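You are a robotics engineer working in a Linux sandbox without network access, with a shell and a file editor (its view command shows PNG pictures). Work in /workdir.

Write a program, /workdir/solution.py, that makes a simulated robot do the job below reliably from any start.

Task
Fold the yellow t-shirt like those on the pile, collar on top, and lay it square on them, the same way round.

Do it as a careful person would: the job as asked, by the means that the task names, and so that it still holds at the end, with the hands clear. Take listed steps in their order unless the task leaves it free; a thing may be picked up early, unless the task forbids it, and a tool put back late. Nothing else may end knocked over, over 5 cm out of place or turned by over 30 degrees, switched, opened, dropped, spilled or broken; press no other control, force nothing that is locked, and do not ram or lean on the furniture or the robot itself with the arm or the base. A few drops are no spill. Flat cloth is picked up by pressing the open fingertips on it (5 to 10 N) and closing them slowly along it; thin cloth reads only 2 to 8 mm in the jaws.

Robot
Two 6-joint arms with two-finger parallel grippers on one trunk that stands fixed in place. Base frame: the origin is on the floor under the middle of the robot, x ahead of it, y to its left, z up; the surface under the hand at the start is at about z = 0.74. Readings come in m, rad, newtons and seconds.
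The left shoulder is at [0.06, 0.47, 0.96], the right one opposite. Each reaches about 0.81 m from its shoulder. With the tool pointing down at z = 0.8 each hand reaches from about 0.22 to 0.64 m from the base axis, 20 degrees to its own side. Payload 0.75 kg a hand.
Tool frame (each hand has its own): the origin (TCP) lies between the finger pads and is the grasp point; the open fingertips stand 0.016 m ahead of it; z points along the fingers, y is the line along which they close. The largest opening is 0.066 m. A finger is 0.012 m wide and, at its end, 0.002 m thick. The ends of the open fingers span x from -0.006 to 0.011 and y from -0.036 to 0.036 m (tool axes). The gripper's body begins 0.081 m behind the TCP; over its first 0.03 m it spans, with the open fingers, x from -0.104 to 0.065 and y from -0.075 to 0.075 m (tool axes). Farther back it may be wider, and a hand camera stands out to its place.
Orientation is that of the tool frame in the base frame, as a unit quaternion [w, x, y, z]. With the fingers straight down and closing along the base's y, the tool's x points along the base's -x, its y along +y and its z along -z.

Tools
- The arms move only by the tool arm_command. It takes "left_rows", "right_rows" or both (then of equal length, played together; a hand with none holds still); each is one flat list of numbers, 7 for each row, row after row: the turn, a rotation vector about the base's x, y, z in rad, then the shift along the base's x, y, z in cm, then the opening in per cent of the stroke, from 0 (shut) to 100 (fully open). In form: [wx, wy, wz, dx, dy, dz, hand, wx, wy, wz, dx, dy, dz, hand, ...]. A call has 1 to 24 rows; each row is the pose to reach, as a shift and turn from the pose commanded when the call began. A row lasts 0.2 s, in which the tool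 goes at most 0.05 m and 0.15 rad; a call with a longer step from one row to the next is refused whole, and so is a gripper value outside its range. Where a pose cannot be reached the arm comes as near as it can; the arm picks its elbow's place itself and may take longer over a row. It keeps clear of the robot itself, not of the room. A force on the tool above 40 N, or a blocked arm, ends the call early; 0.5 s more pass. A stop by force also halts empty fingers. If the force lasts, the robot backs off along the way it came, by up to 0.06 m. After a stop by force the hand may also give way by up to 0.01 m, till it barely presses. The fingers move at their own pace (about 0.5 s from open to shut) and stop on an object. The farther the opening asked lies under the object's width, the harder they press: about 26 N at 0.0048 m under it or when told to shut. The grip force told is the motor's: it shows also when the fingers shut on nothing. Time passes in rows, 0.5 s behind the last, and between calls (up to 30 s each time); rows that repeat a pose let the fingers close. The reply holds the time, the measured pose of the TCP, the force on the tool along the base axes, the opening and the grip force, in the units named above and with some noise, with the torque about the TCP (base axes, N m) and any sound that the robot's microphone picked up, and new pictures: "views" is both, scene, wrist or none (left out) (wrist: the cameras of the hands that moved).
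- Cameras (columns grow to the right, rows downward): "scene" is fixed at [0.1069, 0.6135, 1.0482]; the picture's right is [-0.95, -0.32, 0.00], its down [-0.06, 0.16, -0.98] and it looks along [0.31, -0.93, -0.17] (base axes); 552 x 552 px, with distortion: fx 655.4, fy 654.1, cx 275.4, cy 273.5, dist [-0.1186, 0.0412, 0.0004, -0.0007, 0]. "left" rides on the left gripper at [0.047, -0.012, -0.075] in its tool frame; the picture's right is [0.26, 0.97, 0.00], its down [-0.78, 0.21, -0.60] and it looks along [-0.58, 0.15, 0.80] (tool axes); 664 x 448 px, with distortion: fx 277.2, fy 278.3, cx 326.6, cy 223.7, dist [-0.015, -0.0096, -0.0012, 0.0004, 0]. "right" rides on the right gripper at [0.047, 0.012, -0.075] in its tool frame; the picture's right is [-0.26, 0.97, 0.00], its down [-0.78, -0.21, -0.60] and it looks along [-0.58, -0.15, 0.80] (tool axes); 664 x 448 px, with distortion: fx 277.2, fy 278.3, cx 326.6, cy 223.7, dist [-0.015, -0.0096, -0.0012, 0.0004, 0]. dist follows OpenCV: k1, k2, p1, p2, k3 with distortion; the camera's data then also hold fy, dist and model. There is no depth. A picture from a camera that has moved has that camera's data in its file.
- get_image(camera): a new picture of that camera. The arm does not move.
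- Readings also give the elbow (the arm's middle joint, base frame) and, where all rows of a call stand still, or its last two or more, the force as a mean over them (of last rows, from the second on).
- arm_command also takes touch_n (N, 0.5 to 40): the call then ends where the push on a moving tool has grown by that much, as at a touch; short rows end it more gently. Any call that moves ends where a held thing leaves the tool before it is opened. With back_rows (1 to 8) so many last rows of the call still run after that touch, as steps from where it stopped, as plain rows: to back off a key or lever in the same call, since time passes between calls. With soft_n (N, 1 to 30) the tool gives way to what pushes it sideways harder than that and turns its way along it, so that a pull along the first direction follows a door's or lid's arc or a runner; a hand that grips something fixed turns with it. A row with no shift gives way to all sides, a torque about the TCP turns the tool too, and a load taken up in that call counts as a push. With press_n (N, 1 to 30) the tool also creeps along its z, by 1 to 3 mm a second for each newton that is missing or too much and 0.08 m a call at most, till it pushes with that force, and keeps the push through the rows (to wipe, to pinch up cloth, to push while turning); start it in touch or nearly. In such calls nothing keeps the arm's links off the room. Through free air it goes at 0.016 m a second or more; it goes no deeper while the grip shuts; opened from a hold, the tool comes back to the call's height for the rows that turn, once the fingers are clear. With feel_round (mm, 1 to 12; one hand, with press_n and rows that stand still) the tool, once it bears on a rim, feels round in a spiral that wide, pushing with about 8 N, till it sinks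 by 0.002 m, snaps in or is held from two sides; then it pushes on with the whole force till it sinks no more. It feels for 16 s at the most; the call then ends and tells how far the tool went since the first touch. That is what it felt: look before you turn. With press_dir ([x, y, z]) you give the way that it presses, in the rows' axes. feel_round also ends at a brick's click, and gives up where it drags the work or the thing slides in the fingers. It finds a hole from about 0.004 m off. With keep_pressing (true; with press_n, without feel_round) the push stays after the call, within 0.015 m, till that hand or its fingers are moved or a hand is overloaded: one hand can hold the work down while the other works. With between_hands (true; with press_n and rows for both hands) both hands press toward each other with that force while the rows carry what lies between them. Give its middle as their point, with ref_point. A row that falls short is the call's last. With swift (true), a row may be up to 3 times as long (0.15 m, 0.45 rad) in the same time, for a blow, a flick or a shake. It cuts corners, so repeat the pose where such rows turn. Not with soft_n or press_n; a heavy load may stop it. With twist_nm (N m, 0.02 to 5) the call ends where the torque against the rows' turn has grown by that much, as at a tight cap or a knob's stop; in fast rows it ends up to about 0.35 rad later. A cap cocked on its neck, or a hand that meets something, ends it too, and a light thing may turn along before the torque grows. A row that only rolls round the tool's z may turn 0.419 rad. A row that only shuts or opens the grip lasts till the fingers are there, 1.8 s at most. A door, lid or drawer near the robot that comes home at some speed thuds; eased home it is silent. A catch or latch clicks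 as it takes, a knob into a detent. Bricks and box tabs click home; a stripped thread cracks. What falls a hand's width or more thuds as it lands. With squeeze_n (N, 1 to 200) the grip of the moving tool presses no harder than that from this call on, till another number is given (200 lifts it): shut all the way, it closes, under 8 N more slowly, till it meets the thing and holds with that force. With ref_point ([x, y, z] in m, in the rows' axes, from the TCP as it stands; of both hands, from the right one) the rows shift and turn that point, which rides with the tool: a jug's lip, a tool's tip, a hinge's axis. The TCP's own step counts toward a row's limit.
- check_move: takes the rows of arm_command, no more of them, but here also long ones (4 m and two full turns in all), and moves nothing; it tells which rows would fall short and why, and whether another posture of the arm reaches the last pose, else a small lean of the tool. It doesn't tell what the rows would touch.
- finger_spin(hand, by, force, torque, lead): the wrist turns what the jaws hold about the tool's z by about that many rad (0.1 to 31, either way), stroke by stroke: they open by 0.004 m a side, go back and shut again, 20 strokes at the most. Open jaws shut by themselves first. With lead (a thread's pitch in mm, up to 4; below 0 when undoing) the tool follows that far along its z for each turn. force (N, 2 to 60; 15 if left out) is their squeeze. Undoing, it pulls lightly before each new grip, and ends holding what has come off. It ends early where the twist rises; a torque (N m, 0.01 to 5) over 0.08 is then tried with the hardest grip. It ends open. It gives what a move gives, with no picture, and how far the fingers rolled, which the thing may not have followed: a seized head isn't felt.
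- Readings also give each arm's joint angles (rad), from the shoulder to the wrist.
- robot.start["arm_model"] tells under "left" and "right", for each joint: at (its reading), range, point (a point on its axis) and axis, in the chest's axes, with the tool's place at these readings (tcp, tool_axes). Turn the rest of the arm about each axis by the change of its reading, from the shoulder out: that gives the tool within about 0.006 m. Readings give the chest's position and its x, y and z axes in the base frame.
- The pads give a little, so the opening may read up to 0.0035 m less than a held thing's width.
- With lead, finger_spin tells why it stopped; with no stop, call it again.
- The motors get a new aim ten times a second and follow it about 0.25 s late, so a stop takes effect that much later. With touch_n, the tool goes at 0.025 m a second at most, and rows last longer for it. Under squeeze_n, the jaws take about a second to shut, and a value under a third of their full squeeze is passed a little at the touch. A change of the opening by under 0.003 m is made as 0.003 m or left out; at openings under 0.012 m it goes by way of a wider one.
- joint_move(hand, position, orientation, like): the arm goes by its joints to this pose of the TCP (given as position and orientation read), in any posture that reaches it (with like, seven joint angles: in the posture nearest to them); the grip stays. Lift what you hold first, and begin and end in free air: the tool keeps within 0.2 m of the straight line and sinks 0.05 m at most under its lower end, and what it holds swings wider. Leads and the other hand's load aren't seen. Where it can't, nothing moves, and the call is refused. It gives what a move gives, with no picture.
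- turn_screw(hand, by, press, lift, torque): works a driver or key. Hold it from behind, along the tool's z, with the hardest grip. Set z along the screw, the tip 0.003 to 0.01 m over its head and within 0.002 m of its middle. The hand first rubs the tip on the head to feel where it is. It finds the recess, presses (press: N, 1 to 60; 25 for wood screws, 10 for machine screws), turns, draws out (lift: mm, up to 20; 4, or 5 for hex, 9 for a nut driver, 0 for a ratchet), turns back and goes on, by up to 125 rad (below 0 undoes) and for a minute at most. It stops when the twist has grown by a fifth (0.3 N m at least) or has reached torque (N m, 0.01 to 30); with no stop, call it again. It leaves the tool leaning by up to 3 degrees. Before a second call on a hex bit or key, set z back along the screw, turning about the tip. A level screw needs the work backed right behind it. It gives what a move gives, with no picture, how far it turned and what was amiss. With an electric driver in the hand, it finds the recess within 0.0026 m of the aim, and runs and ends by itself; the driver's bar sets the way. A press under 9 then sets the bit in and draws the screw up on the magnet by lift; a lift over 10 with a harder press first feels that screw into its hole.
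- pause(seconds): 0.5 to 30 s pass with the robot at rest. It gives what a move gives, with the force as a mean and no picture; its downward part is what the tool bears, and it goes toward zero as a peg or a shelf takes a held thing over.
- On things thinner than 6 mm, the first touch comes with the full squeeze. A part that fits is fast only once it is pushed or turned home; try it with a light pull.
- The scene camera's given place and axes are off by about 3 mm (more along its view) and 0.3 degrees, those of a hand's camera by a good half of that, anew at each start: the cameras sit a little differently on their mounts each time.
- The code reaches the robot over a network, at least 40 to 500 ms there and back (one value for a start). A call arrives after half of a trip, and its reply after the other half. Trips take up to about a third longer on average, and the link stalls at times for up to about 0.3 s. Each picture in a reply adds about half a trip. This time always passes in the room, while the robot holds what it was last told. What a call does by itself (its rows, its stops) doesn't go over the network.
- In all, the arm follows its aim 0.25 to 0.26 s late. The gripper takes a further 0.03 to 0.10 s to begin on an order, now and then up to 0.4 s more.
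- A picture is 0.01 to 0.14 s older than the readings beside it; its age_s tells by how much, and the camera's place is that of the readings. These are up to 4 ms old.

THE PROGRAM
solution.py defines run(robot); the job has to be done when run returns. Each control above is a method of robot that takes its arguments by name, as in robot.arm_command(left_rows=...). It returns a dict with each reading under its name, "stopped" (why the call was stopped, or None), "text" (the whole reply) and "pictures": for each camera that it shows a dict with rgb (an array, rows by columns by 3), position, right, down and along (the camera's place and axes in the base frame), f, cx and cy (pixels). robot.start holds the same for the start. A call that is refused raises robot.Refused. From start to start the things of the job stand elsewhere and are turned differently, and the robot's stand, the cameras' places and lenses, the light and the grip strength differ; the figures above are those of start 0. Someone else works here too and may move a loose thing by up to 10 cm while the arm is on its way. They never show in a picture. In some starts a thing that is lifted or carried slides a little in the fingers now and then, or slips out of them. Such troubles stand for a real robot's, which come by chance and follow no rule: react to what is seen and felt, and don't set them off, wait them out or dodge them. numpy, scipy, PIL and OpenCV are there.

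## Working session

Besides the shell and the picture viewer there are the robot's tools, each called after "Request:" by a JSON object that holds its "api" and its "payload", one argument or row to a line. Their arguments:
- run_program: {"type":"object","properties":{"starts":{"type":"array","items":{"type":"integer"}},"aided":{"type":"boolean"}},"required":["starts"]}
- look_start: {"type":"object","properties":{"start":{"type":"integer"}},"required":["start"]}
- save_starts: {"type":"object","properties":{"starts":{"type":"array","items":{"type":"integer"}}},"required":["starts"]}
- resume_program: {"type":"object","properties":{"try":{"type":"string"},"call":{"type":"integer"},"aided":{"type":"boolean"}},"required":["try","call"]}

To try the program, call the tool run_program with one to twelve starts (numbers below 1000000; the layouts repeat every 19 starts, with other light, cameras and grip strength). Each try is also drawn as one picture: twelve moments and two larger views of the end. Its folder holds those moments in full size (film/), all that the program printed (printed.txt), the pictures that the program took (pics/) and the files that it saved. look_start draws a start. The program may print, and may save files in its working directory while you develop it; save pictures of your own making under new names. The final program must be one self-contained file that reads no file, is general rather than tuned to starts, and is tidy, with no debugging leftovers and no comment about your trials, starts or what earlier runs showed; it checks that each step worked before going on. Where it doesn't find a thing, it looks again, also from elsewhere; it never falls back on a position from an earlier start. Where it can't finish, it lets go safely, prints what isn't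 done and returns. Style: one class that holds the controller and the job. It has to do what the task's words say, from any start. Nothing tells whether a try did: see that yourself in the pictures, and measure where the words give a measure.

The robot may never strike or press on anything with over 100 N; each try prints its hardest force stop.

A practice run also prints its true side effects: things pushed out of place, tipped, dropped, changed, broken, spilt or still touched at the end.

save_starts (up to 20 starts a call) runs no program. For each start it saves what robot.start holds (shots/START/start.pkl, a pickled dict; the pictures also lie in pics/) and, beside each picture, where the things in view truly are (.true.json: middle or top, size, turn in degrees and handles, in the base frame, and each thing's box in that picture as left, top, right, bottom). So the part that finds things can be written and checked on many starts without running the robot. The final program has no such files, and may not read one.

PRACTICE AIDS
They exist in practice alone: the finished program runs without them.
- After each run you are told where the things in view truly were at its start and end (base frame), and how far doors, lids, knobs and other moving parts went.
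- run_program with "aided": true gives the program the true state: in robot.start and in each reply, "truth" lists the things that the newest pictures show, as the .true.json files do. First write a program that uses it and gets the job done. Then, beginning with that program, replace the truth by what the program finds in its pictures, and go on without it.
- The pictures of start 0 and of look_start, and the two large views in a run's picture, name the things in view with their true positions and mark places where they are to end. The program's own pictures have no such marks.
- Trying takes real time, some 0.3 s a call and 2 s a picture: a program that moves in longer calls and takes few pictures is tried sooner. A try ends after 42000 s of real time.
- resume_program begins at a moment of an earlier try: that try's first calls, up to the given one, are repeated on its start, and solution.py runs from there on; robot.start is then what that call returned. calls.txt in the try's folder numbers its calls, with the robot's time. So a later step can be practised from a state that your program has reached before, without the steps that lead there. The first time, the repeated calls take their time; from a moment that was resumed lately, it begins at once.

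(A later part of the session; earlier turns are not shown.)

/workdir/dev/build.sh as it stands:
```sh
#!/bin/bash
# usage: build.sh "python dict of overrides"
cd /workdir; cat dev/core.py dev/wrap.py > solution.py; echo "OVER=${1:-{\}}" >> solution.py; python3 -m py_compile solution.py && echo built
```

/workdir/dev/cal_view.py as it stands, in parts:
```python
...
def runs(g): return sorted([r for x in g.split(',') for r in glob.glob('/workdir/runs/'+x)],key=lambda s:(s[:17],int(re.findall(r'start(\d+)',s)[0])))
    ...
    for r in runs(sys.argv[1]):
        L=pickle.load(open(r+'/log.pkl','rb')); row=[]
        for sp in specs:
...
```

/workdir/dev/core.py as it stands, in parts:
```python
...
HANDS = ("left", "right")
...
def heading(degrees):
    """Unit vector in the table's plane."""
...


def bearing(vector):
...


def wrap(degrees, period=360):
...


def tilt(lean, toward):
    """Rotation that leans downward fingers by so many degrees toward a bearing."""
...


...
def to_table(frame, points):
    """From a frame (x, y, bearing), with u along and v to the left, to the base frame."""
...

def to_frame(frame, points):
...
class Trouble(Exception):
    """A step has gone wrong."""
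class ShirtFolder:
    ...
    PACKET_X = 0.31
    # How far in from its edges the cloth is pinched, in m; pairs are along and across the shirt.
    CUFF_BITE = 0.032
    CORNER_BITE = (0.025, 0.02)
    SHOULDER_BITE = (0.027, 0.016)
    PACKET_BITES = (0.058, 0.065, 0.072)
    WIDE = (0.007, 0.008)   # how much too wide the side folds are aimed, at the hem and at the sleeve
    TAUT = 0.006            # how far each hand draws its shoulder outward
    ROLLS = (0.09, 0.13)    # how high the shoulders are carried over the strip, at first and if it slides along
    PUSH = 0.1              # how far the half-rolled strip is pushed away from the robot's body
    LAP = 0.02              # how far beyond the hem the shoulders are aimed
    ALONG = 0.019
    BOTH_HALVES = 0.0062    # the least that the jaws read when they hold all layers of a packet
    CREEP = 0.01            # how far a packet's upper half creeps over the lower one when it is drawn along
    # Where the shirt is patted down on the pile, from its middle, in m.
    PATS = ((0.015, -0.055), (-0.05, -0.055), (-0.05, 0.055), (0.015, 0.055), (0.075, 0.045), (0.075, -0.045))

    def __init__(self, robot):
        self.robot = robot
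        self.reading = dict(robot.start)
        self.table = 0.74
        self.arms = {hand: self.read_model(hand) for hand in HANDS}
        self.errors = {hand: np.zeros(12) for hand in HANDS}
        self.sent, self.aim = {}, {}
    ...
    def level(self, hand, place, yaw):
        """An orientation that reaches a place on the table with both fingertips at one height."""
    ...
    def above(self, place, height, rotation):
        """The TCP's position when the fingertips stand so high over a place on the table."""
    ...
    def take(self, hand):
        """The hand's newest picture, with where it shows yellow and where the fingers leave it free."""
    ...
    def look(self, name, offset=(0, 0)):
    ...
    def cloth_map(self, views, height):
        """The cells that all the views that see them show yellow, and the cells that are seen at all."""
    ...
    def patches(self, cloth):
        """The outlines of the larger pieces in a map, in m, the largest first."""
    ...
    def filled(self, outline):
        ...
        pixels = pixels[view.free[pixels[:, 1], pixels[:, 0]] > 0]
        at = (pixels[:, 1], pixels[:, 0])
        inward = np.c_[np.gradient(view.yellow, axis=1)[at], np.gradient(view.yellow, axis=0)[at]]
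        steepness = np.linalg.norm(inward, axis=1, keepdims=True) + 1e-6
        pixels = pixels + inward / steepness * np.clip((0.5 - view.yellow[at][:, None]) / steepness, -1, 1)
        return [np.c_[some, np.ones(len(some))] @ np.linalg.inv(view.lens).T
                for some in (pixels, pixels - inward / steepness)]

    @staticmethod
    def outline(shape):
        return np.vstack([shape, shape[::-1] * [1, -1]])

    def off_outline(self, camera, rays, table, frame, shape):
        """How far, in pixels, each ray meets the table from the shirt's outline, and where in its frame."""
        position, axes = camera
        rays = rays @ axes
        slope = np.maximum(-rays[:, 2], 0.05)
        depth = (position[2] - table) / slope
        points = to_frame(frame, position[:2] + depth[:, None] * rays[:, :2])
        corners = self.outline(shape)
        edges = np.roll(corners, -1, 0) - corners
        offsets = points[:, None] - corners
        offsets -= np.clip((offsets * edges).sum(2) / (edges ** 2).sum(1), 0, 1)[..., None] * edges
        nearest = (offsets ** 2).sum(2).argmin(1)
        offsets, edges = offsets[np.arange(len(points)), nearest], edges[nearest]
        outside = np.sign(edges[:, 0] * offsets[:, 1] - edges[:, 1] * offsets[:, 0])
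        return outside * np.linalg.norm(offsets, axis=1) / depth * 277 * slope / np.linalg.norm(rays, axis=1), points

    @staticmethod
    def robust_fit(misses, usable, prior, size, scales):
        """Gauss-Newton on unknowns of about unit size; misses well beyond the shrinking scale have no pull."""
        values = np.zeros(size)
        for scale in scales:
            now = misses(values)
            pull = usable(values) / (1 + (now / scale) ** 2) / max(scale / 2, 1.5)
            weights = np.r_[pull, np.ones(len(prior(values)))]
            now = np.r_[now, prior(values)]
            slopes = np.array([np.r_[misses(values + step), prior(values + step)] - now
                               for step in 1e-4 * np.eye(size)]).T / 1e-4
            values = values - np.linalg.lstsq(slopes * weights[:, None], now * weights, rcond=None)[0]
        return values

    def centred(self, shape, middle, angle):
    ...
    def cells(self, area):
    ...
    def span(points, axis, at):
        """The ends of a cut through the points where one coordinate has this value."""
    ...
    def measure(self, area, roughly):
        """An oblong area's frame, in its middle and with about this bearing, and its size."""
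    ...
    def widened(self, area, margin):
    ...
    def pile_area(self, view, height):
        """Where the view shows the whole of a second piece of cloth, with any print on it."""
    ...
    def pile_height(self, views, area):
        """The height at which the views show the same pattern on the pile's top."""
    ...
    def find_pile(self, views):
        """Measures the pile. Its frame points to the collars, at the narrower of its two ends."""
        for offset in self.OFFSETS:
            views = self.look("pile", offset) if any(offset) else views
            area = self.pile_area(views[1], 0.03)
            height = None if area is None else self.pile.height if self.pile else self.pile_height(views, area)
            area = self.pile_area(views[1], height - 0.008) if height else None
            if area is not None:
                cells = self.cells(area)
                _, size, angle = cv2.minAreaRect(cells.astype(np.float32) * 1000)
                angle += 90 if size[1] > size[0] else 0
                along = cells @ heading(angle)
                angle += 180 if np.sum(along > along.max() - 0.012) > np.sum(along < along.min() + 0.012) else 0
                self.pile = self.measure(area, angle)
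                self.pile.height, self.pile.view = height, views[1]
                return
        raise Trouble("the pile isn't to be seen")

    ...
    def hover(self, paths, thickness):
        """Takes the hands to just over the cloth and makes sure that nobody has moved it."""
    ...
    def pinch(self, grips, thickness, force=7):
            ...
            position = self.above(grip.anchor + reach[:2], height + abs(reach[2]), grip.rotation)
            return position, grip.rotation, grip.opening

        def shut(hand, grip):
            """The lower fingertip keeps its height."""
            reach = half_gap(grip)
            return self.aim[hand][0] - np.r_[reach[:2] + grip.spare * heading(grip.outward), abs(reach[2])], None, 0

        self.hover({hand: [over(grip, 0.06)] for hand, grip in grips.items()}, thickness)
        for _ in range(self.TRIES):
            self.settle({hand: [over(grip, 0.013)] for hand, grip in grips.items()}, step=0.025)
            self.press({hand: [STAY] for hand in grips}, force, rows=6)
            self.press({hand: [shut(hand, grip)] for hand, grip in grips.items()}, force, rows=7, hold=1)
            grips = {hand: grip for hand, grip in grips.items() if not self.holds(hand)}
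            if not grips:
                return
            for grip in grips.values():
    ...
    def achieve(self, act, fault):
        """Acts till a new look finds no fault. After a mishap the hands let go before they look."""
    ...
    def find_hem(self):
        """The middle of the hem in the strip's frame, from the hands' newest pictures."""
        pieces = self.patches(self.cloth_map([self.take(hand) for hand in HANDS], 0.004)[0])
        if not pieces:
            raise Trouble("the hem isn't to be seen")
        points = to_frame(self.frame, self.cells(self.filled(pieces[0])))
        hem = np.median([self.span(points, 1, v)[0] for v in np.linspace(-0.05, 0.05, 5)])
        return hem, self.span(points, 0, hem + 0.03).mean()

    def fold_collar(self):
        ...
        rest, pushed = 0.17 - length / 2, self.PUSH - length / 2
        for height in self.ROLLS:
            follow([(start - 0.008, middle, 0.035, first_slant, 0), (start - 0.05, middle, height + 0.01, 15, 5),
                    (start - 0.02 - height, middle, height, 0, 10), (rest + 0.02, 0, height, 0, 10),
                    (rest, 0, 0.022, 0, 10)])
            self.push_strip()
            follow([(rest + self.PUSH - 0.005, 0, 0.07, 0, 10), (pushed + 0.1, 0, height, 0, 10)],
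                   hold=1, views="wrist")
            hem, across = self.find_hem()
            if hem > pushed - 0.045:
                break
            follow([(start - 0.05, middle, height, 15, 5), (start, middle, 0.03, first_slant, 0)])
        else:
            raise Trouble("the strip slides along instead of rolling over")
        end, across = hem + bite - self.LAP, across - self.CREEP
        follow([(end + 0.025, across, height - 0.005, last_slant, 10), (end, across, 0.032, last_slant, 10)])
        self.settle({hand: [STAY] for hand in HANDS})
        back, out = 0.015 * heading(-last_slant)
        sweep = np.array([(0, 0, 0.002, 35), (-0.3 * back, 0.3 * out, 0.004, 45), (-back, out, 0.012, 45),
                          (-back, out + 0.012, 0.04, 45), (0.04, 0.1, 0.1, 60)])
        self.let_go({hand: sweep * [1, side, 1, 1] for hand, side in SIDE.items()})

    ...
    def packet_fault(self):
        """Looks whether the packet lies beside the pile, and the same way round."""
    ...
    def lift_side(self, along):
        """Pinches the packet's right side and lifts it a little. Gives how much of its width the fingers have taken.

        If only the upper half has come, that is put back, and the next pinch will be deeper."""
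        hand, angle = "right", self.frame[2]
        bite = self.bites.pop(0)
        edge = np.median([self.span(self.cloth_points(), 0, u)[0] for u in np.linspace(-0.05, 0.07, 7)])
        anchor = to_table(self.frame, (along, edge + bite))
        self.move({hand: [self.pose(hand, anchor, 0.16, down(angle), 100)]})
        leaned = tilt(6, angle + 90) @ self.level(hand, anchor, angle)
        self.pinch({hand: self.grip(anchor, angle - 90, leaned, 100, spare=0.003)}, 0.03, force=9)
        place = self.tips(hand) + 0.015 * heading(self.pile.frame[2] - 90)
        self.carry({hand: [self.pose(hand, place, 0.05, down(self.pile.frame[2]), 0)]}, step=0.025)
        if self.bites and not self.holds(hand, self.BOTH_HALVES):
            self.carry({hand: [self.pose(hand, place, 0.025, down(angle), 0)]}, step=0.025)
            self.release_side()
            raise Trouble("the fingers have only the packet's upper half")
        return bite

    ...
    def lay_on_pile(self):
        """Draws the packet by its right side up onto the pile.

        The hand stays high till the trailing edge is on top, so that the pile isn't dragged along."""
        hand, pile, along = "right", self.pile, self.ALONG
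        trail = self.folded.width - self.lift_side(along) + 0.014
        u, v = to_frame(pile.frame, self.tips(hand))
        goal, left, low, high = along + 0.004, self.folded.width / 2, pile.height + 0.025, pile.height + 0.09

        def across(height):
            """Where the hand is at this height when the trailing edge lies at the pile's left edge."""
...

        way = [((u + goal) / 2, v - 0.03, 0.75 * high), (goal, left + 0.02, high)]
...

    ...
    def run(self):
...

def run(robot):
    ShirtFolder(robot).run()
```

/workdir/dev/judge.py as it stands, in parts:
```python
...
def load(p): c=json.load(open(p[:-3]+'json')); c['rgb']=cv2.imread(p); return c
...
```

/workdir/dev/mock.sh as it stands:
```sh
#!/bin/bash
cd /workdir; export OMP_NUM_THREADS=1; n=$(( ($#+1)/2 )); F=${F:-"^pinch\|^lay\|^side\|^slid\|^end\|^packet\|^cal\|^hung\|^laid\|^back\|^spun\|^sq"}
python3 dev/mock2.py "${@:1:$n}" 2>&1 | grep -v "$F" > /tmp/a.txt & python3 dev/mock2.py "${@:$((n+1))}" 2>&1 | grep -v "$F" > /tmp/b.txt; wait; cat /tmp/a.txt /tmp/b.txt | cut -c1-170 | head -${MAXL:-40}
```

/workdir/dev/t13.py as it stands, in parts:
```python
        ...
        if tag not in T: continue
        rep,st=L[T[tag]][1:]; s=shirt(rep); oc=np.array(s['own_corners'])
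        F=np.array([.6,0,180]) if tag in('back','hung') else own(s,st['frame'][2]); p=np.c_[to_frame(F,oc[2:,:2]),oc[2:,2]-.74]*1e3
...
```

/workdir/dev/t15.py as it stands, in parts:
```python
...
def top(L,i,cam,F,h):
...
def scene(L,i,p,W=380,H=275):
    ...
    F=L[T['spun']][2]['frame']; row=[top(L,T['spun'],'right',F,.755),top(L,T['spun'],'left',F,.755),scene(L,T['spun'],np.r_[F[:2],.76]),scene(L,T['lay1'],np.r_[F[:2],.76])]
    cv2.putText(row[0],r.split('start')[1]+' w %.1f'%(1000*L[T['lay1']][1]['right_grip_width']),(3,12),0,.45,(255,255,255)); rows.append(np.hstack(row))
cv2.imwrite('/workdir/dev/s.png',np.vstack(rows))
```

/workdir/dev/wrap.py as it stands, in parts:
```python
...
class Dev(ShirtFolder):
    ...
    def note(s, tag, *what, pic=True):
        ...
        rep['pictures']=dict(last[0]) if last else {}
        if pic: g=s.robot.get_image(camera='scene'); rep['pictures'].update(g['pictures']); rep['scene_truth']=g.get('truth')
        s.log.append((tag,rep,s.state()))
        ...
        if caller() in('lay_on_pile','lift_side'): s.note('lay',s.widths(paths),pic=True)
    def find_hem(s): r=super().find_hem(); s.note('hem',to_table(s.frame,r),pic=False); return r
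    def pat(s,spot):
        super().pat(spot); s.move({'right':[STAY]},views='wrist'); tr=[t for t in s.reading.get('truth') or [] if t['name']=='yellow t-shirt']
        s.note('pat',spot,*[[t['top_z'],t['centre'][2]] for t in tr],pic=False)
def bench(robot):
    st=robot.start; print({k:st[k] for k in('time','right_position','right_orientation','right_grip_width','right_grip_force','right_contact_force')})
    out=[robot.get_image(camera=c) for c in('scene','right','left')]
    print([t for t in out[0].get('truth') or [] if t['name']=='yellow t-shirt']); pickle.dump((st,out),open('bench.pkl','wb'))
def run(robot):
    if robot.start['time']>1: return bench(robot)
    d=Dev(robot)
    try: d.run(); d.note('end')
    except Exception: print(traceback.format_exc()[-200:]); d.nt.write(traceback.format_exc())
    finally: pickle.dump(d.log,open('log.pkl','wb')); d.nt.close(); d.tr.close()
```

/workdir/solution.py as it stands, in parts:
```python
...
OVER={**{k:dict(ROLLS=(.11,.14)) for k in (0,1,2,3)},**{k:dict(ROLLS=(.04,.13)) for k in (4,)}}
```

View /workdir/dev/s.png

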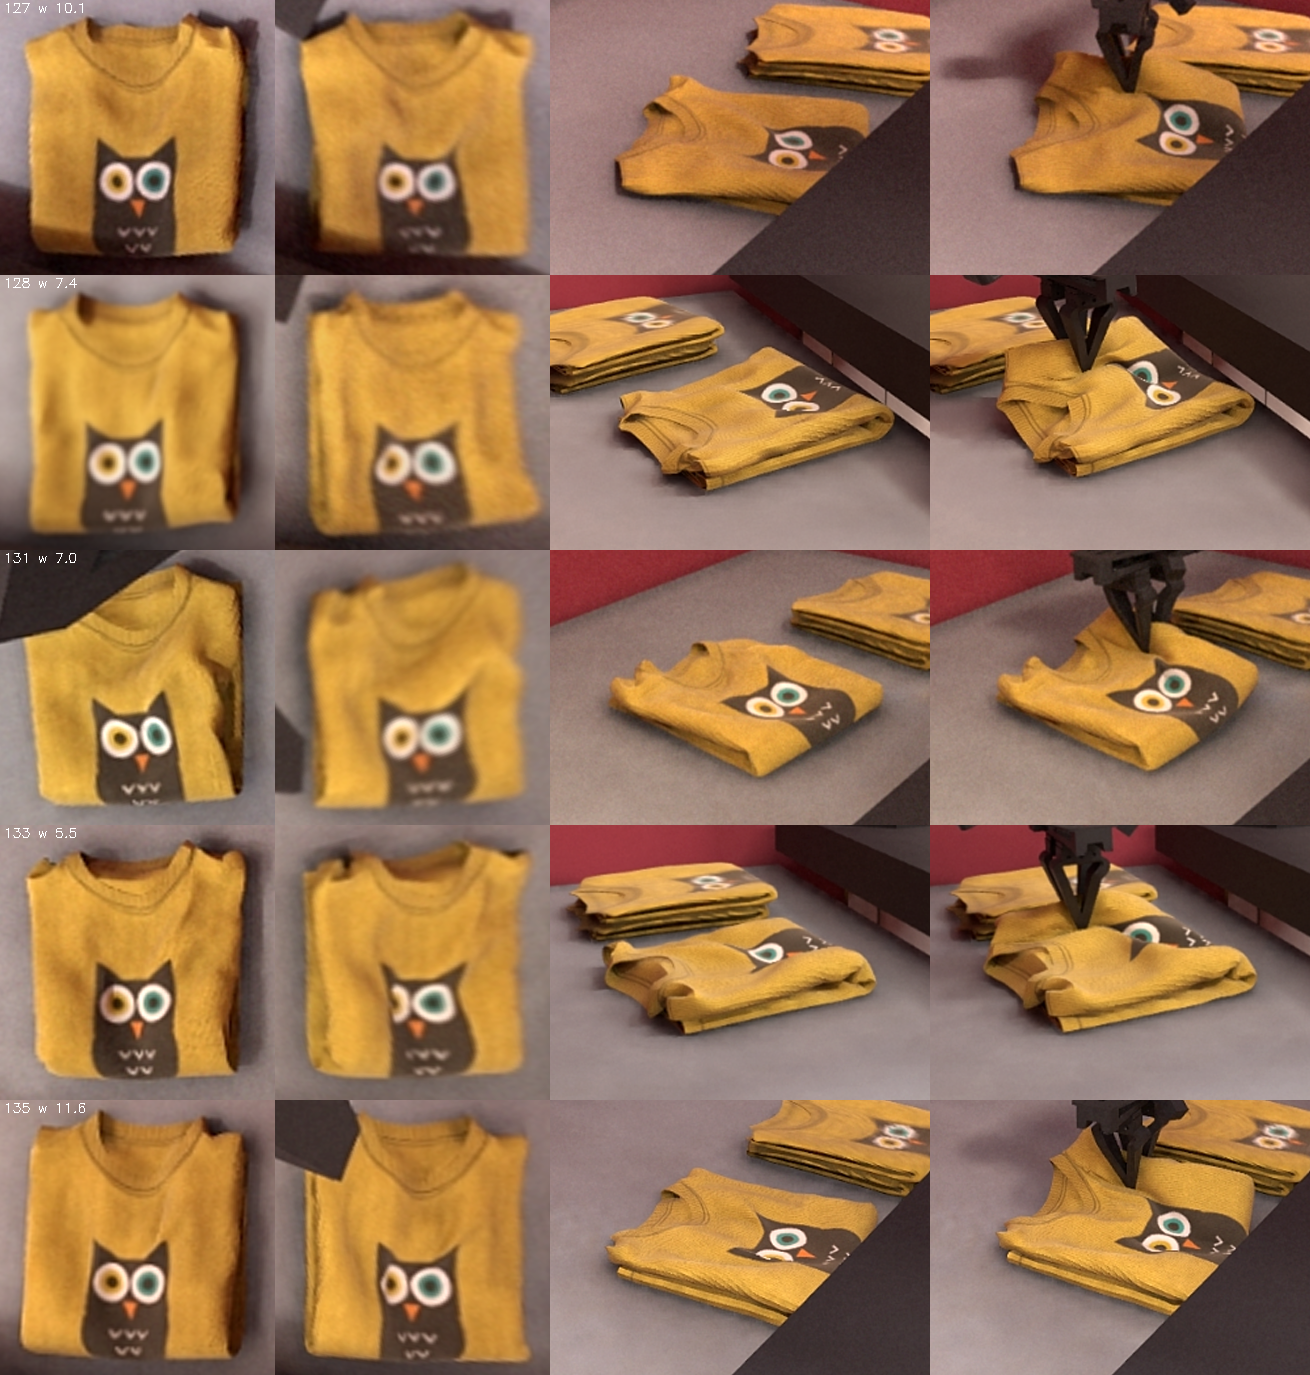

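```bash
cd /workdir; export OMP_NUM_THREADS=1; python3 - <<'E'
import sys,pickle; sys.path.insert(0,'/workdir/dev')
from cal_view import *
mm=lambda a:str(np.round(np.array(a)*1000).astype(int).tolist()).replace(' ','')
for r in runs('027_*'):
    L=pickle.load(open(r+'/log.pkl','rb')); F=None
    for tag,rep,st in L:
        if tag=='spun' and F is None: F=st['frame']
        if tag in('spun','lay1','spun2','lay3') and F is not None:
            s=[t for t in (rep.get('scene_truth') or []) if t['name']=='yellow t-shirt']
            if not s: continue
            s=s[0]; oc=np.array(s['own_corners']); c=np.array(s['corners']); loc=lambda p: np.c_[to_frame(F,p[:,:2]),p[:,2]-.74]
            print(r[-3:],tag.ljust(5),'w',rep['right_grip_width'],'ctr',mm(loc(np.array([s['centre']]))[0]),'hem',mm(loc(oc[:2])),'corners',mm(loc(c)))
E
python3 - <<'E'
import pickle,cv2,numpy as np
st,out=pickle.load(open('/workdir/runs/028_start196/bench.pkl','rb'))
ims=[o['pictures'][c]['rgb'][...,::-1] for o,c in zip(out,('scene','right','left'))]
ims=[cv2.resize(i,(int(i.shape[1]*500/i.shape[0]),500)) for i in ims]
cv2.imwrite('/workdir/dev/s.png',np.hstack(ims))
E
```

```text
126 spun  w 0.0638 ctr [-4,-3,13] hem [[83,45,20],[76,-36,15]] corners [[-104,88,14],[-97,-94,12],[102,-85,28],[88,100,10]]
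126 lay1  w 0.009 ctr [-8,-22,24] hem [[75,29,20],[74,-49,24]] corners [[76,84,9],[-117,52,13],[-83,-118,33],[104,-69,64]]
127 spun  w 0.0661 ctr [-5,-1,12] hem [[79,31,11],[72,-39,14]] corners [[86,105,13],[-107,93,9],[-97,-90,23],[97,-84,33]]
127 lay1  w 0.0101 ctr [-12,-14,23] hem [[70,23,8],[67,-47,21]] corners [[73,94,11],[-119,66,10],[-89,-104,33],[94,-81,60]]
128 spun  w 0.0661 ctr [-10,4,14] hem [[76,29,11],[79,-49,17]] corners [[88,94,21],[-109,90,14],[-98,-86,18],[90,-87,2]]
128 lay1  w 0.0074 ctr [-11,-18,26] hem [[72,4,11],[76,-58,42]] corners [[83,69,22],[-115,52,15],[-81,-113,47],[71,-99,36]]
129 spun  w 0.066 ctr [-11,4,13] hem [[62,100,3],[57,-53,16]] corners [[-108,97,5],[-106,-89,13],[71,-109,10],[88,94,32]]
129 lay1  w 0.0081 ctr [-13,-10,22] hem [[63,84,6],[51,-71,33]] corners [[-109,79,5],[-96,-105,31],[108,-60,25],[90,72,35]]
130 spun  w 0.0661 ctr [-8,0,13] hem [[79,36,7],[71,-28,13]] corners [[-103,87,2],[-95,-88,5],[93,-93,23],[88,92,17]]
130 lay1  w 0.0086 ctr [-8,-15,21] hem [[74,24,7],[71,-35,16]] corners [[79,81,19],[-112,55,2],[-71,-115,19],[92,-79,55]]
131 spun  w 0.0638 ctr [-11,1,13] hem [[63,38,15],[79,-18,15]] corners [[-111,84,3],[-102,-90,13],[94,-90,3],[85,89,2]]
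131 lay1  w 0.007 ctr [-9,-7,19] hem [[65,27,15],[79,-28,15]] corners [[-113,72,4],[-86,-102,25],[80,-89,32],[89,76,3]]
132 spun  w 0.066 ctr [8,5,13] hem [[-64,-43,20],[-76,43,11]] corners [[97,-82,16],[96,94,11],[-86,98,11],[-84,-86,4]]
133 spun  w 0.064 ctr [-2,-1,13] hem [[78,30,22],[75,-12,15]] corners [[82,92,1],[-101,84,9],[-101,-89,10],[100,-93,25]]
133 lay1  w 0.0055 ctr [-5,-6,21] hem [[76,20,18],[70,-27,15]] corners [[83,88,2],[-104,81,14],[-92,-92,20],[83,-105,47]]
133 spun2 w 0.064 ctr [-4,-8,15] hem [[76,24,19],[72,-23,14]] corners [[82,89,2],[-104,79,13],[-96,-96,5],[97,-106,21]]
133 lay3  w 0.007 ctr [-5,-20,27] hem [[74,0,18],[64,-43,18]] corners [[82,68,2],[-105,62,12],[-85,-108,35],[87,-108,67]]
134 spun  w 0.0656 ctr [-5,-1,13] hem [[73,26,12],[69,-33,13]] corners [[96,92,8],[-105,84,7],[-97,-91,18],[101,-77,17]]
134 lay1  w 0.008 ctr [-9,-15,24] hem [[66,7,9],[61,-44,27]] corners [[89,74,8],[-113,62,7],[-93,-105,36],[116,-57,33]]
135 spun  w 0.0636 ctr [-8,-3,12] hem [[71,32,9],[59,-39,13]] corners [[100,80,23],[-103,94,18],[-107,-93,24],[95,-99,21]]
135 lay1  w 0.0116 ctr [-8,-18,24] hem [[71,8,9],[54,-60,27]] corners [[104,53,23],[-101,76,19],[-97,-106,40],[108,-76,33]]
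136 spun  w 0.066 ctr [-6,-2,13] hem [[59,46,9],[72,-52,14]] corners [[-99,90,24],[-95,-83,22],[95,-93,22],[96,91,19]]
136 lay1  w 0.0098 ctr [-10,-19,24] hem [[54,27,9],[71,-59,35]] corners [[-108,62,23],[-83,-105,35],[89,-86,67],[88,74,19]]
```

View /workdir/dev/s.png

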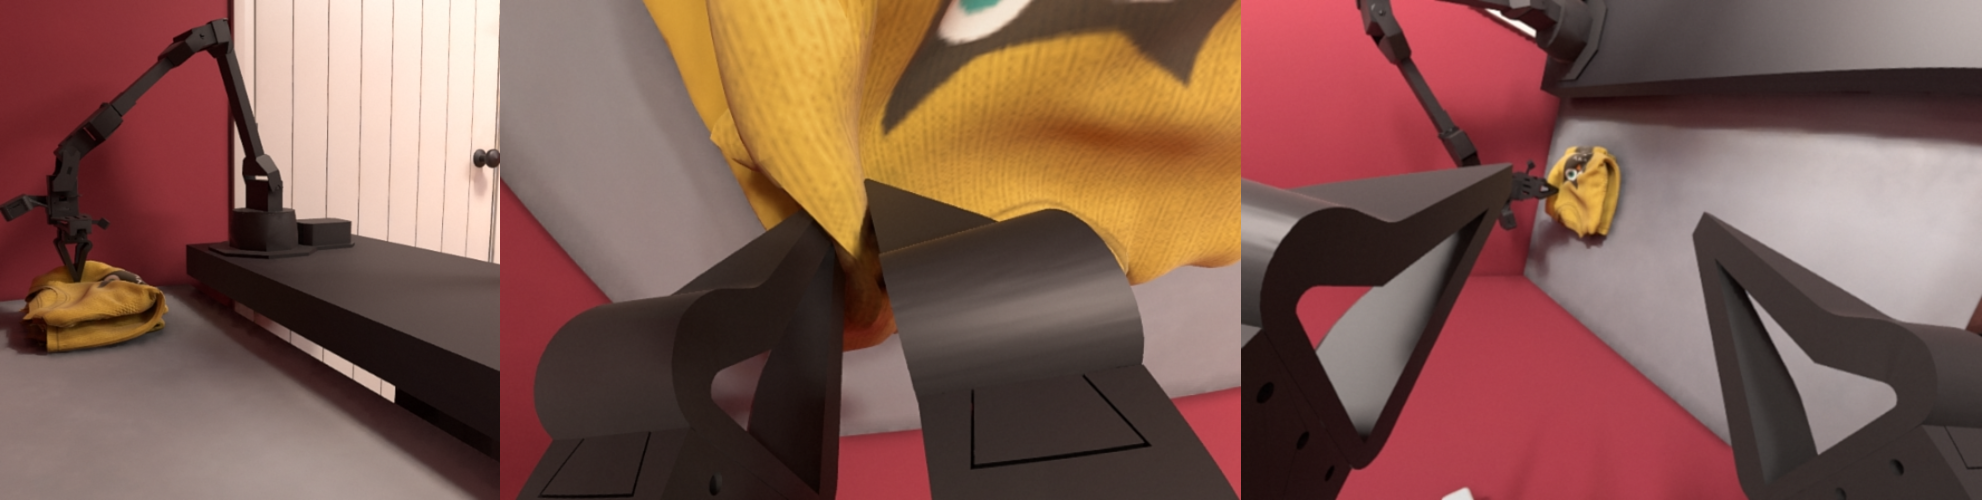

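```bash
cd /workdir; export OMP_NUM_THREADS=1; python3 - <<'E'
s=open('dev/core.py').read()
old=s[s.index("    @staticmethod\n    def grip(anchor"):s.index("        self.hover({hand: [over(grip, 0.06)]")]
new='''    @staticmethod
    def grip(anchor, outward, rotation, opening, spare=0.0, scoop=0.0):
        """A pinch: one finger rests at the anchor, the other comes from this bearing, both go so far beyond.

        As it shuts, the tool leans by the scoop's degrees, which keeps the sliding fingertip on the table."""
        return SimpleNamespace(anchor=anchor, outward=outward, rotation=rotation, opening=opening, spare=spare,
                               scoop=scoop)

    def pinch(self, grips, thickness, force=7):
        """Pinches up the cloth's edge: one finger rests on the cloth and the other slides in from the table."""
        def half_gap(grip):
            """From the resting fingertip to the middle between the open ones."""
            axis = grip.rotation[:, 1]
            return axis * np.sign(axis[:2] @ heading(grip.outward)) * grip.opening / 200 * self.STROKE

        def over(grip, height):
            reach = half_gap(grip)
            position = self.above(grip.anchor + reach[:2], height + abs(reach[2]), grip.rotation)
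            return position, grip.rotation, grip.opening

        def shut(hand, grip):
            """The lower fingertip keeps its height."""
            reach, leaned = half_gap(grip), tilt(-grip.scoop, grip.outward) @ grip.rotation
            shift = np.r_[reach[:2] + grip.spare * heading(grip.outward), abs(reach[2])]
            return self.aim[hand][0] - shift + self.TIP * (grip.rotation - leaned)[:, 2], leaned, 0

'''
s=s.replace(old,new)
s=s.replace("leaned = tilt(6, angle + 90) @ self.level(hand, anchor, angle)","leaned = tilt(self.LEAN, angle + 90) @ self.level(hand, anchor, angle)")
s=s.replace("100, spare=0.003)}, 0.03, force=9)","100, spare=0.003, scoop=self.SCOOP)}, 0.03, force=self.FORCE)")
s=s.replace("    ALONG = 0.019\n","    ALONG = 0.019\n    SCOOP = 12\n    LEAN = 6\n    FORCE = 9\n")
s=s.replace("ROLLS = (0.09, 0.13) ","ROLLS = (0.11, 0.15) ").replace("LAP = 0.02  ","LAP = 0.016 ")
s=s.replace("goal, left, low, high = along + 0.004,","goal, left, low, high = along,")
s=s.replace(", (0.075, 0.045), (0.075, -0.045))",")")
old=s[s.index('        """Measures the pile. Its frame points'):s.index("                self.pile.height, self.pile.view = height, views[1]")]
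new='''        """Measures the pile. Its frame points to the collars, at the end that lies away from the chest print."""
        for offset in self.OFFSETS:
            views = self.look("pile", offset) if any(offset) else views
            area = self.pile_area(views[1], 0.03)
            height = None if area is None else self.pile.height if self.pile else self.pile_height(views, area)
            area = self.pile_area(views[1], height - 0.008) if height else None
            if area is None:
                continue
            printed = ~self.widened(~area, 0.012) & ~self.cloth_map(views[1:], height)[0]
            if printed.sum() * self.CELL ** 2 > 0.001:
                self.pile = self.measure(area, bearing(self.cells(area).mean(0) - self.cells(printed).mean(0)))
'''
s=s.replace(old,new)
s=s.replace('''        """The middle of the hem in the strip's frame, from the hands' newest pictures."""
        pieces = self.patches(self.cloth_map([self.take(hand) for hand in HANDS], 0.004)[0])
        if not pieces:
            raise Trouble("the hem isn't to be seen")
        points = to_frame(self.frame, self.cells(self.filled(pieces[0])))
        hem = np.median([self.span(points, 1, v)[0] for v in np.linspace(-0.05, 0.05, 5)])
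        return hem, self.span(points, 0, hem + 0.03).mean()
''','''        """The middle of the hem in the strip's frame, from the hands' newest pictures; None if it lies beyond them."""
        cloth, seen = self.cloth_map([self.take(hand) for hand in HANDS], 0.004)
        pieces = self.patches(cloth)
        if not pieces:
            return None
        points, bare = (to_frame(self.frame, self.cells(area)) for area in (self.filled(pieces[0]), seen))
        hem, border = (np.median([self.span(some, 1, v)[0] for v in np.linspace(-0.05, 0.05, 5)])
                       for some in (points, bare))
        return np.array([hem, self.span(points, 0, hem + 0.03).mean()]) if hem > border + 0.01 else None
''')
s=s.replace('''            hem, across = self.find_hem()
            if hem > pushed - 0.045:
''','''            hem = self.find_hem()
            if hem is not None and hem[0] > pushed - 0.045:
''')
s=s.replace("end, across = hem + bite - self.LAP, across - self.CREEP","end, across = hem + [bite - self.LAP, -self.CREEP]")
open('dev/core.py','w').write(s)
w=open('dev/wrap.py').read()
w=w.replace("s.note('hem',to_table(s.frame,r),pic=False)","s.note('hem','None' if r is None else to_table(s.frame,r),pic=False)")
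a=w.index("def bench(robot):"); b=w.index("def run(robot):")
w=w[:a]+'''def bench(robot):
    import base64,zlib
    first,st=pickle.loads(zlib.decompress(base64.b64decode(STATE))); now=robot.start
    d=Dev(SimpleNamespace(start=first)); d.robot=robot; d.reading.update(now)
    for k in('errors','table','frame','shape','aim','sent'): setattr(d,k,st[k])
    d.pile=SimpleNamespace(**st['pile']); d.folded=SimpleNamespace(**st['folded']); d.cloth=d.filled(to_table(d.frame,d.folded.outline))
    d.bites=list(d.PACKET_BITES); d.wary=False
    def truth(F):
        s=[t for t in d.log[-1][1].get('scene_truth') or [] if t['name']=='yellow t-shirt'][0]; loc=lambda p:np.round(1000*np.c_[to_frame(F,np.array(p)[:,:2]),np.array(p)[:,2]-.74]).astype(int).tolist()
        return f"ctr {loc([s['centre']])} hem {loc(s['own_corners'][:2])} neck {loc([s['neck']])}"
    try:
        d.packet_fault(); F=d.frame.copy(); print(OVER.get('all'),'before',truth(F))
        if d.P.get('full'):
            d.achieve(d.lay_on_pile,d.laying_fault); d.note('end'); print('end',truth(d.pile.frame),d.fit)
        else:
            d.bites=d.bites[:1]; d.lift_side(d.ALONG); print('w',d.reading['right_grip_width'],'lifted',truth(F))
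    except Exception: print(traceback.format_exc()[-600:])
    finally: pickle.dump(d.log,open('log.pkl','wb')); d.nt.close(); d.tr.close()
'''+w[b:]
open('dev/wrap.py','w').write(w)
E
cat > dev/bench.py <<'E'
"""bench.py run overrides: builds solution.py with the state before the 'spun' look of a run"""
import sys,pickle,base64,zlib,subprocess
L=pickle.load(open(f'/workdir/runs/{sys.argv[1]}/log.pkl','rb')); i=[i for i,x in enumerate(L) if x[0]=='spun'][0]-2
first={k:v for k,v in L[0][1].items() if k not in('pictures','truth')}
subprocess.run(['/workdir/dev/build.sh',"{'all':dict(%s)}"%sys.argv[2]])
open('/workdir/solution.py','a').write('STATE=%r\n'%base64.b64encode(zlib.compress(pickle.dumps((first,L[i][2])))).decode())
t=L[i][1]['time']; print([l for l in open(f'/workdir/runs/{sys.argv[1]}/calls.txt') if abs(float(l.split()[1])-t)<.11])
E
dev/build.sh; F="^pinch\|^lay\|^side\|^slid\|^end\|^laid\|^back\|^spun\|^sq\|^pat" dev/mock.sh 1 8; python3 dev/bench.py 027_start133 "SCOOP=12"
```

```text
built
The shirt lies folded on the pile.
cal t=9 [0.741,0.195,-0.022,-0.002] pile [0.429,-0.442,24.933,0.229,0.183,0.032] key 1 
hem t=86 [0.268,0.001]
packet t=94 [0.374,-0.002,179.478,0.212,0.164] None
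start 1 time 161.3 cpu 13
The shirt lies folded on the pile.
cal t=9 [0.741,0.195,-0.022,-0.017] pile [0.346,-0.434,-23.051,0.228,0.182,0.035] key 8 
hem t=86 [0.268,-0.001]
packet t=94 [0.374,-0.002,179.512,0.212,0.165] None
start 8 time 159.4 cpu 13
built
['56 129.9 s arm_command\n']
```

Request:
{"api": "resume_program", "payload": {
  "try": "027_start133",
  "call": 56,
  "aided": true
}}

```text
start 133: the program ran to its end; ended at 145 s after 9 calls; force stops 0; side effects: owl tee is still touched; picture: runs/029_start133/film.png
truly, at the start (base frame, m): yellow t-shirt middle [0.428, -0.022, 0.742], its own corners (two of the hem, then the upper outer ends) [[0.197, -0.189, 0.742], [0.197, 0.144, 0.742], [0.543, 0.23, 0.743], [0.543, -0.274, 0.743]], the middle of its top edge [0.631, -0.022, 0.742], 100% lying open; folded yellow t-shirt middle [0.365, -0.436, 0.771], turned -89.0 degrees; folded yellow t-shirt middle [0.376, -0.443, 0.75], turned -91.0 degrees
truly, at the end (base frame, m): yellow t-shirt middle [0.358, -0.193, 0.764], its own corners (two of the hem, then the upper outer ends) [[0.434, -0.158, 0.762], [0.435, -0.197, 0.759], [0.422, -0.172, 0.745], [0.402, -0.221, 0.773]], the middle of its top edge [0.455, -0.186, 0.744], 22% lying open; folded yellow t-shirt middle [0.365, -0.436, 0.771], turned -89.0 degrees; folded yellow t-shirt middle [0.376, -0.443, 0.75], turned -91.0 degrees
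{'SCOOP': 12} before ctr [[-2, -1, 13]] hem [[78, 30, 22], [75, -12, 15]] neck [[94, 0, 2]]
w 0.0078 lifted ctr [[-6, -11, 24]] hem [[74, 15, 22], [71, -24, 18]] neck [[92, -15, 4]]
```

```bash
cd /workdir; python3 dev/bench.py 027_start133 "SCOOP=0"
```

```text
built
['56 129.9 s arm_command\n']
```

Request:
{"api": "resume_program", "payload": {
  "try": "027_start133",
  "call": 56,
  "aided": true
}}

```text
start 133: the program ran to its end; ended at 145 s after 9 calls; force stops 0; side effects: owl tee is still touched; picture: runs/030_start133/film.png
truly, at the start (base frame, m): yellow t-shirt middle [0.428, -0.022, 0.742], its own corners (two of the hem, then the upper outer ends) [[0.197, -0.189, 0.742], [0.197, 0.144, 0.742], [0.543, 0.23, 0.743], [0.543, -0.274, 0.743]], the middle of its top edge [0.631, -0.022, 0.742], 100% lying open; folded yellow t-shirt middle [0.365, -0.436, 0.771], turned -89.0 degrees; folded yellow t-shirt middle [0.376, -0.443, 0.75], turned -91.0 degrees
truly, at the end (base frame, m): yellow t-shirt middle [0.358, -0.188, 0.761], its own corners (two of the hem, then the upper outer ends) [[0.436, -0.155, 0.758], [0.436, -0.202, 0.756], [0.418, -0.168, 0.745], [0.401, -0.229, 0.771]], the middle of its top edge [0.455, -0.187, 0.744], 24% lying open; folded yellow t-shirt middle [0.365, -0.436, 0.771], turned -89.0 degrees; folded yellow t-shirt middle [0.376, -0.443, 0.75], turned -91.0 degrees
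{'SCOOP': 0} before ctr [[-2, -1, 13]] hem [[78, 30, 22], [75, -12, 15]] neck [[95, 0, 2]]
w 0.0047 lifted ctr [[-5, -7, 21]] hem [[76, 18, 18], [72, -29, 16]] neck [[92, -16, 5]]
```

```bash
cd /workdir; for r in runs/029_* runs/030_*; do echo $r; cat $r/printed.txt; sed -n '/== spun/,$p' $r/trace.txt | cut -c1-160; done
```

```text
runs/029_start133
{'SCOOP': 12} before ctr [[-2, -1, 13]] hem [[78, 30, 22], [75, -12, 15]] neck [[94, 0, 2]]
w 0.0078 lifted ctr [[-6, -11, 24]] hem [[74, 15, 22], [71, -24, 18]] neck [[92, -15, 4]]
== spun t=132 [0.362,-0.18,5.493,0.204,0.191] [0.364,-0.439,1.541] None
t=136.2 real=12 rows=12 {} stop=None
   r tip=[ 0.384 -0.221  0.161] aim-p=[ 1.  4. -1.] dR=[ 0. -0.  1.] F=[0.8, 0.8, 3.4] w=0.064
t=137.6 real=14 rows=4 {} stop=None
   r tip=[ 0.388 -0.254  0.065] aim-p=[-0.  5. -2.] dR=[ 0. -0.  1.] F=[1.4, 0.7, 2.9] w=0.064
t=138.6 real=19 rows=2 {} stop=None
   r tip=[ 0.389 -0.249  0.017] aim-p=[-1. -0. -0.] dR=[-0. -0.  0.] F=[2.2, 0.3, 3.0] w=0.064
t=140.5 real=51 rows=6 {'press_n': 9, 'press_dir': [0, 0, -1]} stop=None
   r tip=[ 0.39  -0.247  0.002] aim-p=[-3. -2. -5.] dR=[-1.  0.  0.] F=[-2.2, -2.3, 14.9] w=0.064
t=143.2 real=119 rows=8 {'press_n': 9, 'press_dir': [0, 0, -1]} stop=None
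   r tip=[ 0.391 -0.213  0.004] aim-p=[-6. -0. -5.] dR=[-1.  1.  1.] F=[2.4, -0.6, 12.3] w=0.0082
== pinch1 t=143 [0.0082]
t=144.5 real=148 rows=3 {} stop=None
   r tip=[ 0.384 -0.232  0.038] aim-p=[ 7.  3. 12.] dR=[ 1. -2. -0.] F=[0.0, -0.3, -5.2] w=0.0078
== lay1 t=144 [0.0078]
runs/030_start133
{'SCOOP': 0} before ctr [[-2, -1, 13]] hem [[78, 30, 22], [75, -12, 15]] neck [[95, 0, 2]]
w 0.0047 lifted ctr [[-5, -7, 21]] hem [[76, 18, 18], [72, -29, 16]] neck [[92, -16, 5]]
== spun t=132 [0.362,-0.18,5.478,0.204,0.191] [0.364,-0.439,1.541] None
t=136.1 real=18 rows=12 {} stop=None
   r tip=[ 0.384 -0.22   0.161] aim-p=[ 0.  4. -1.] dR=[-0. -1.  1.] F=[1.2, 0.0, 3.3] w=0.064
t=137.5 real=22 rows=4 {} stop=None
   r tip=[ 0.388 -0.254  0.065] aim-p=[-0.  5. -2.] dR=[ 0. -0.  1.] F=[1.4, 1.4, 3.5] w=0.064
t=138.5 real=33 rows=2 {} stop=None
   r tip=[ 0.389 -0.249  0.017] aim-p=[-1. -0. -1.] dR=[0. 0. 0.] F=[0.7, 0.1, 2.6] w=0.064
t=140.4 real=86 rows=6 {'press_n': 9, 'press_dir': [0, 0, -1]} stop=None
   r tip=[ 0.391 -0.247  0.003] aim-p=[-3. -2. -5.] dR=[-0.  1. -0.] F=[-2.2, -3.3, 14.2] w=0.064
t=143.1 real=181 rows=8 {'press_n': 9, 'press_dir': [0, 0, -1]} stop=None
   r tip=[ 0.39  -0.218  0.006] aim-p=[-6.  5. -5.] dR=[-0.  0.  0.] F=[-4.2, -5.4, 11.9] w=0.0051
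== pinch1 t=143 [0.0051]
t=144.4 real=217 rows=3 {} stop=None
   r tip=[ 0.384 -0.237  0.039] aim-p=[ 6.  4. 11.] dR=[ 1. -1. -1.] F=[-0.3, 0.4, -5.3] w=0.0047
== lay1 t=144 [0.0047]
```

```bash
cd /workdir; python3 dev/bench.py 027_start133 "SCOOP=12,PACKET_BITES=(.05,)"
```

```text
built
['56 129.9 s arm_command\n']
```

Request:
{"api": "resume_program", "payload": {
  "try": "027_start133",
  "call": 56,
  "aided": true
}}

```text
start 133: the program ran to its end; ended at 144 s after 9 calls; force stops 0; side effects: owl tee is still touched; picture: runs/031_start133/film.png
truly, at the start (base frame, m): yellow t-shirt middle [0.428, -0.022, 0.742], its own corners (two of the hem, then the upper outer ends) [[0.197, -0.189, 0.742], [0.197, 0.144, 0.742], [0.543, 0.23, 0.743], [0.543, -0.274, 0.743]], the middle of its top edge [0.631, -0.022, 0.742], 100% lying open; folded yellow t-shirt middle [0.365, -0.436, 0.771], turned -89.0 degrees; folded yellow t-shirt middle [0.376, -0.443, 0.75], turned -91.0 degrees
truly, at the end (base frame, m): yellow t-shirt middle [0.358, -0.193, 0.762], its own corners (two of the hem, then the upper outer ends) [[0.435, -0.158, 0.762], [0.436, -0.199, 0.758], [0.423, -0.171, 0.745], [0.402, -0.225, 0.776]], the middle of its top edge [0.455, -0.188, 0.744], 23% lying open; folded yellow t-shirt middle [0.365, -0.436, 0.771], turned -89.0 degrees; folded yellow t-shirt middle [0.376, -0.443, 0.75], turned -91.0 degrees
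{'SCOOP': 12, 'PACKET_BITES': (0.05,)} before ctr [[-2, -1, 13]] hem [[78, 30, 22], [75, -12, 15]] neck [[95, 0, 2]]
w 0.0059 lifted ctr [[-5, -12, 22]] hem [[75, 15, 22], [72, -26, 18]] neck [[92, -17, 3]]
```

```bash
cd /workdir; python3 dev/bench.py 027_start133 "SCOOP=20,PACKET_BITES=(.05,)"
```

```text
built
['56 129.9 s arm_command\n']
```

Request:
{"api": "resume_program", "payload": {
  "try": "027_start133",
  "call": 56,
  "aided": true
}}

```text
start 133: the program ran to its end; ended at 144 s after 9 calls; force stops 0; side effects: owl tee is still touched; picture: runs/032_start133/film.png
truly, at the start (base frame, m): yellow t-shirt middle [0.428, -0.022, 0.742], its own corners (two of the hem, then the upper outer ends) [[0.197, -0.189, 0.742], [0.197, 0.144, 0.742], [0.543, 0.23, 0.743], [0.543, -0.274, 0.743]], the middle of its top edge [0.631, -0.022, 0.742], 100% lying open; folded yellow t-shirt middle [0.365, -0.436, 0.771], turned -89.0 degrees; folded yellow t-shirt middle [0.376, -0.443, 0.75], turned -91.0 degrees
truly, at the end (base frame, m): yellow t-shirt middle [0.361, -0.195, 0.762], its own corners (two of the hem, then the upper outer ends) [[0.438, -0.161, 0.762], [0.438, -0.201, 0.758], [0.425, -0.174, 0.745], [0.404, -0.226, 0.773]], the middle of its top edge [0.458, -0.19, 0.743], 23% lying open; folded yellow t-shirt middle [0.365, -0.436, 0.771], turned -89.0 degrees; folded yellow t-shirt middle [0.376, -0.443, 0.75], turned -91.0 degrees
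{'SCOOP': 20, 'PACKET_BITES': (0.05,)} before ctr [[-2, -1, 13]] hem [[78, 30, 22], [75, -12, 15]] neck [[95, 0, 2]]
w 0.0062 lifted ctr [[-2, -15, 22]] hem [[78, 12, 22], [74, -28, 18]] neck [[95, -19, 3]]
```

```bash
cd /workdir; python3 dev/bench.py 027_start133 "SCOOP=20,full=1"
```

```text
built
['56 129.9 s arm_command\n']
```

Request:
{"api": "resume_program", "payload": {
  "try": "027_start133",
  "call": 56,
  "aided": true
}}

```text
start 133: the program ran to its end; ended at 156 s after 16 calls; force stops 0; side effects: none; picture: runs/033_start133/film.png
truly, at the start (base frame, m): yellow t-shirt middle [0.428, -0.022, 0.742], its own corners (two of the hem, then the upper outer ends) [[0.197, -0.189, 0.742], [0.197, 0.144, 0.742], [0.543, 0.23, 0.743], [0.543, -0.274, 0.743]], the middle of its top edge [0.631, -0.022, 0.742], 100% lying open; folded yellow t-shirt middle [0.365, -0.436, 0.771], turned -89.0 degrees; folded yellow t-shirt middle [0.376, -0.443, 0.75], turned -91.0 degrees
truly, at the end (base frame, m): yellow t-shirt middle [0.361, -0.441, 0.795], its own corners (two of the hem, then the upper outer ends) [[0.444, -0.395, 0.795], [0.437, -0.449, 0.797], [0.422, -0.414, 0.787], [0.404, -0.476, 0.8]], the middle of its top edge [0.463, -0.434, 0.783], 26% lying open
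{'SCOOP': 20, 'full': 1} before ctr [[-2, -1, 13]] hem [[78, 30, 22], [75, -12, 15]] neck [[95, 0, 2]]
end ctr [[-3, -2, 55]] hem [[81, 41, 55], [73, -12, 57]] neck [[99, 2, 43]] [ 0.002 -0.004  0.   ]
```

```bash
cd /workdir; python3 dev/bench.py 027_start133 "SCOOP=12,full=1"
```

```text
built
['56 129.9 s arm_command\n']
```

Request:
{"api": "resume_program", "payload": {
  "try": "027_start133",
  "call": 56,
  "aided": true
}}

```text
start 133: the program ran to its end; ended at 156 s after 16 calls; force stops 0; side effects: none; picture: runs/034_start133/film.png
truly, at the start (base frame, m): yellow t-shirt middle [0.428, -0.022, 0.742], its own corners (two of the hem, then the upper outer ends) [[0.197, -0.189, 0.742], [0.197, 0.144, 0.742], [0.543, 0.23, 0.743], [0.543, -0.274, 0.743]], the middle of its top edge [0.631, -0.022, 0.742], 100% lying open; folded yellow t-shirt middle [0.365, -0.436, 0.771], turned -89.0 degrees; folded yellow t-shirt middle [0.376, -0.443, 0.75], turned -91.0 degrees
truly, at the end (base frame, m): yellow t-shirt middle [0.362, -0.44, 0.796], its own corners (two of the hem, then the upper outer ends) [[0.445, -0.396, 0.796], [0.438, -0.447, 0.796], [0.424, -0.415, 0.787], [0.404, -0.476, 0.8]], the middle of its top edge [0.462, -0.434, 0.783], 26% lying open
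{'SCOOP': 12, 'full': 1} before ctr [[-2, -1, 13]] hem [[78, 30, 22], [75, -12, 15]] neck [[95, 0, 2]]
end ctr [[-3, -1, 56]] hem [[82, 40, 56], [73, -10, 56]] neck [[98, 2, 43]] [ 0.002 -0.002 -1.   ]
```

```bash
cd /workdir; export OMP_NUM_THREADS=1; cat > dev/t16.py <<'E'
"""end views of bench runs: top view in the pile's frame and the scene camera"""
import sys,pickle; sys.argv=[sys.argv[0],sys.argv[1]]; sys.path.insert(0,'/workdir/dev')
src=open('/workdir/dev/t15.py').read().split('for r in runs')[0]; exec(src)
for r in runs(sys.argv[1]):
    L=pickle.load(open(r+'/log.pkl','rb')); T={}
    for i,x in enumerate(L): T[x[0]]=i
    F=L[-1][2]['pile']['frame']; e=T['end']; row=[top(L,e,'right',F,.797),top(L,e,'left',F,.797),scene(L,T['lay2'],np.r_[F[:2],.8]),scene(L,e,np.r_[F[:2],.79])]
    cv2.putText(row[0],r.split('/')[-1],(3,12),0,.45,(255,255,255)); rows.append(np.hstack(row))
cv2.imwrite('/workdir/dev/s.png',np.vstack(rows))
E
python3 dev/t16.py '033_*,034_*,027_start133'; grep -h "^pinch\|^lay" runs/03[34]_*/notes.txt; python3 dev/score.py '033_*,034_*' sq1,end 2>&1 | tail -4
```

```text
pinch1 t=143 [0.0086]
lay1 t=145 [0.0082]
lay2 t=149 [0.0082]
pinch1 t=143 [0.0086]
lay1 t=144 [0.0078]
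lay2 t=148 [0.0078]
033_start133 sq1 ctr [-4,-5] corners [[-92,-97],[98,-99],[79,97],[-106,78]] yaw 4 neck [98,0] top 0.824 z 0.795
033_start133 end ctr [-4,-5] corners [[-92,-97],[98,-99],[79,97],[-106,78]] yaw 4 neck [98,0] top 0.824 z 0.795
034_start133 sq1 ctr [-3,-4] corners [[-92,-96],[97,-99],[91,86],[-105,79]] yaw 2 neck [97,0] top 0.826 z 0.796
034_start133 end ctr [-3,-4] corners [[-92,-96],[97,-99],[91,86],[-105,79]] yaw 2 neck [97,0] top 0.826 z 0.796
```

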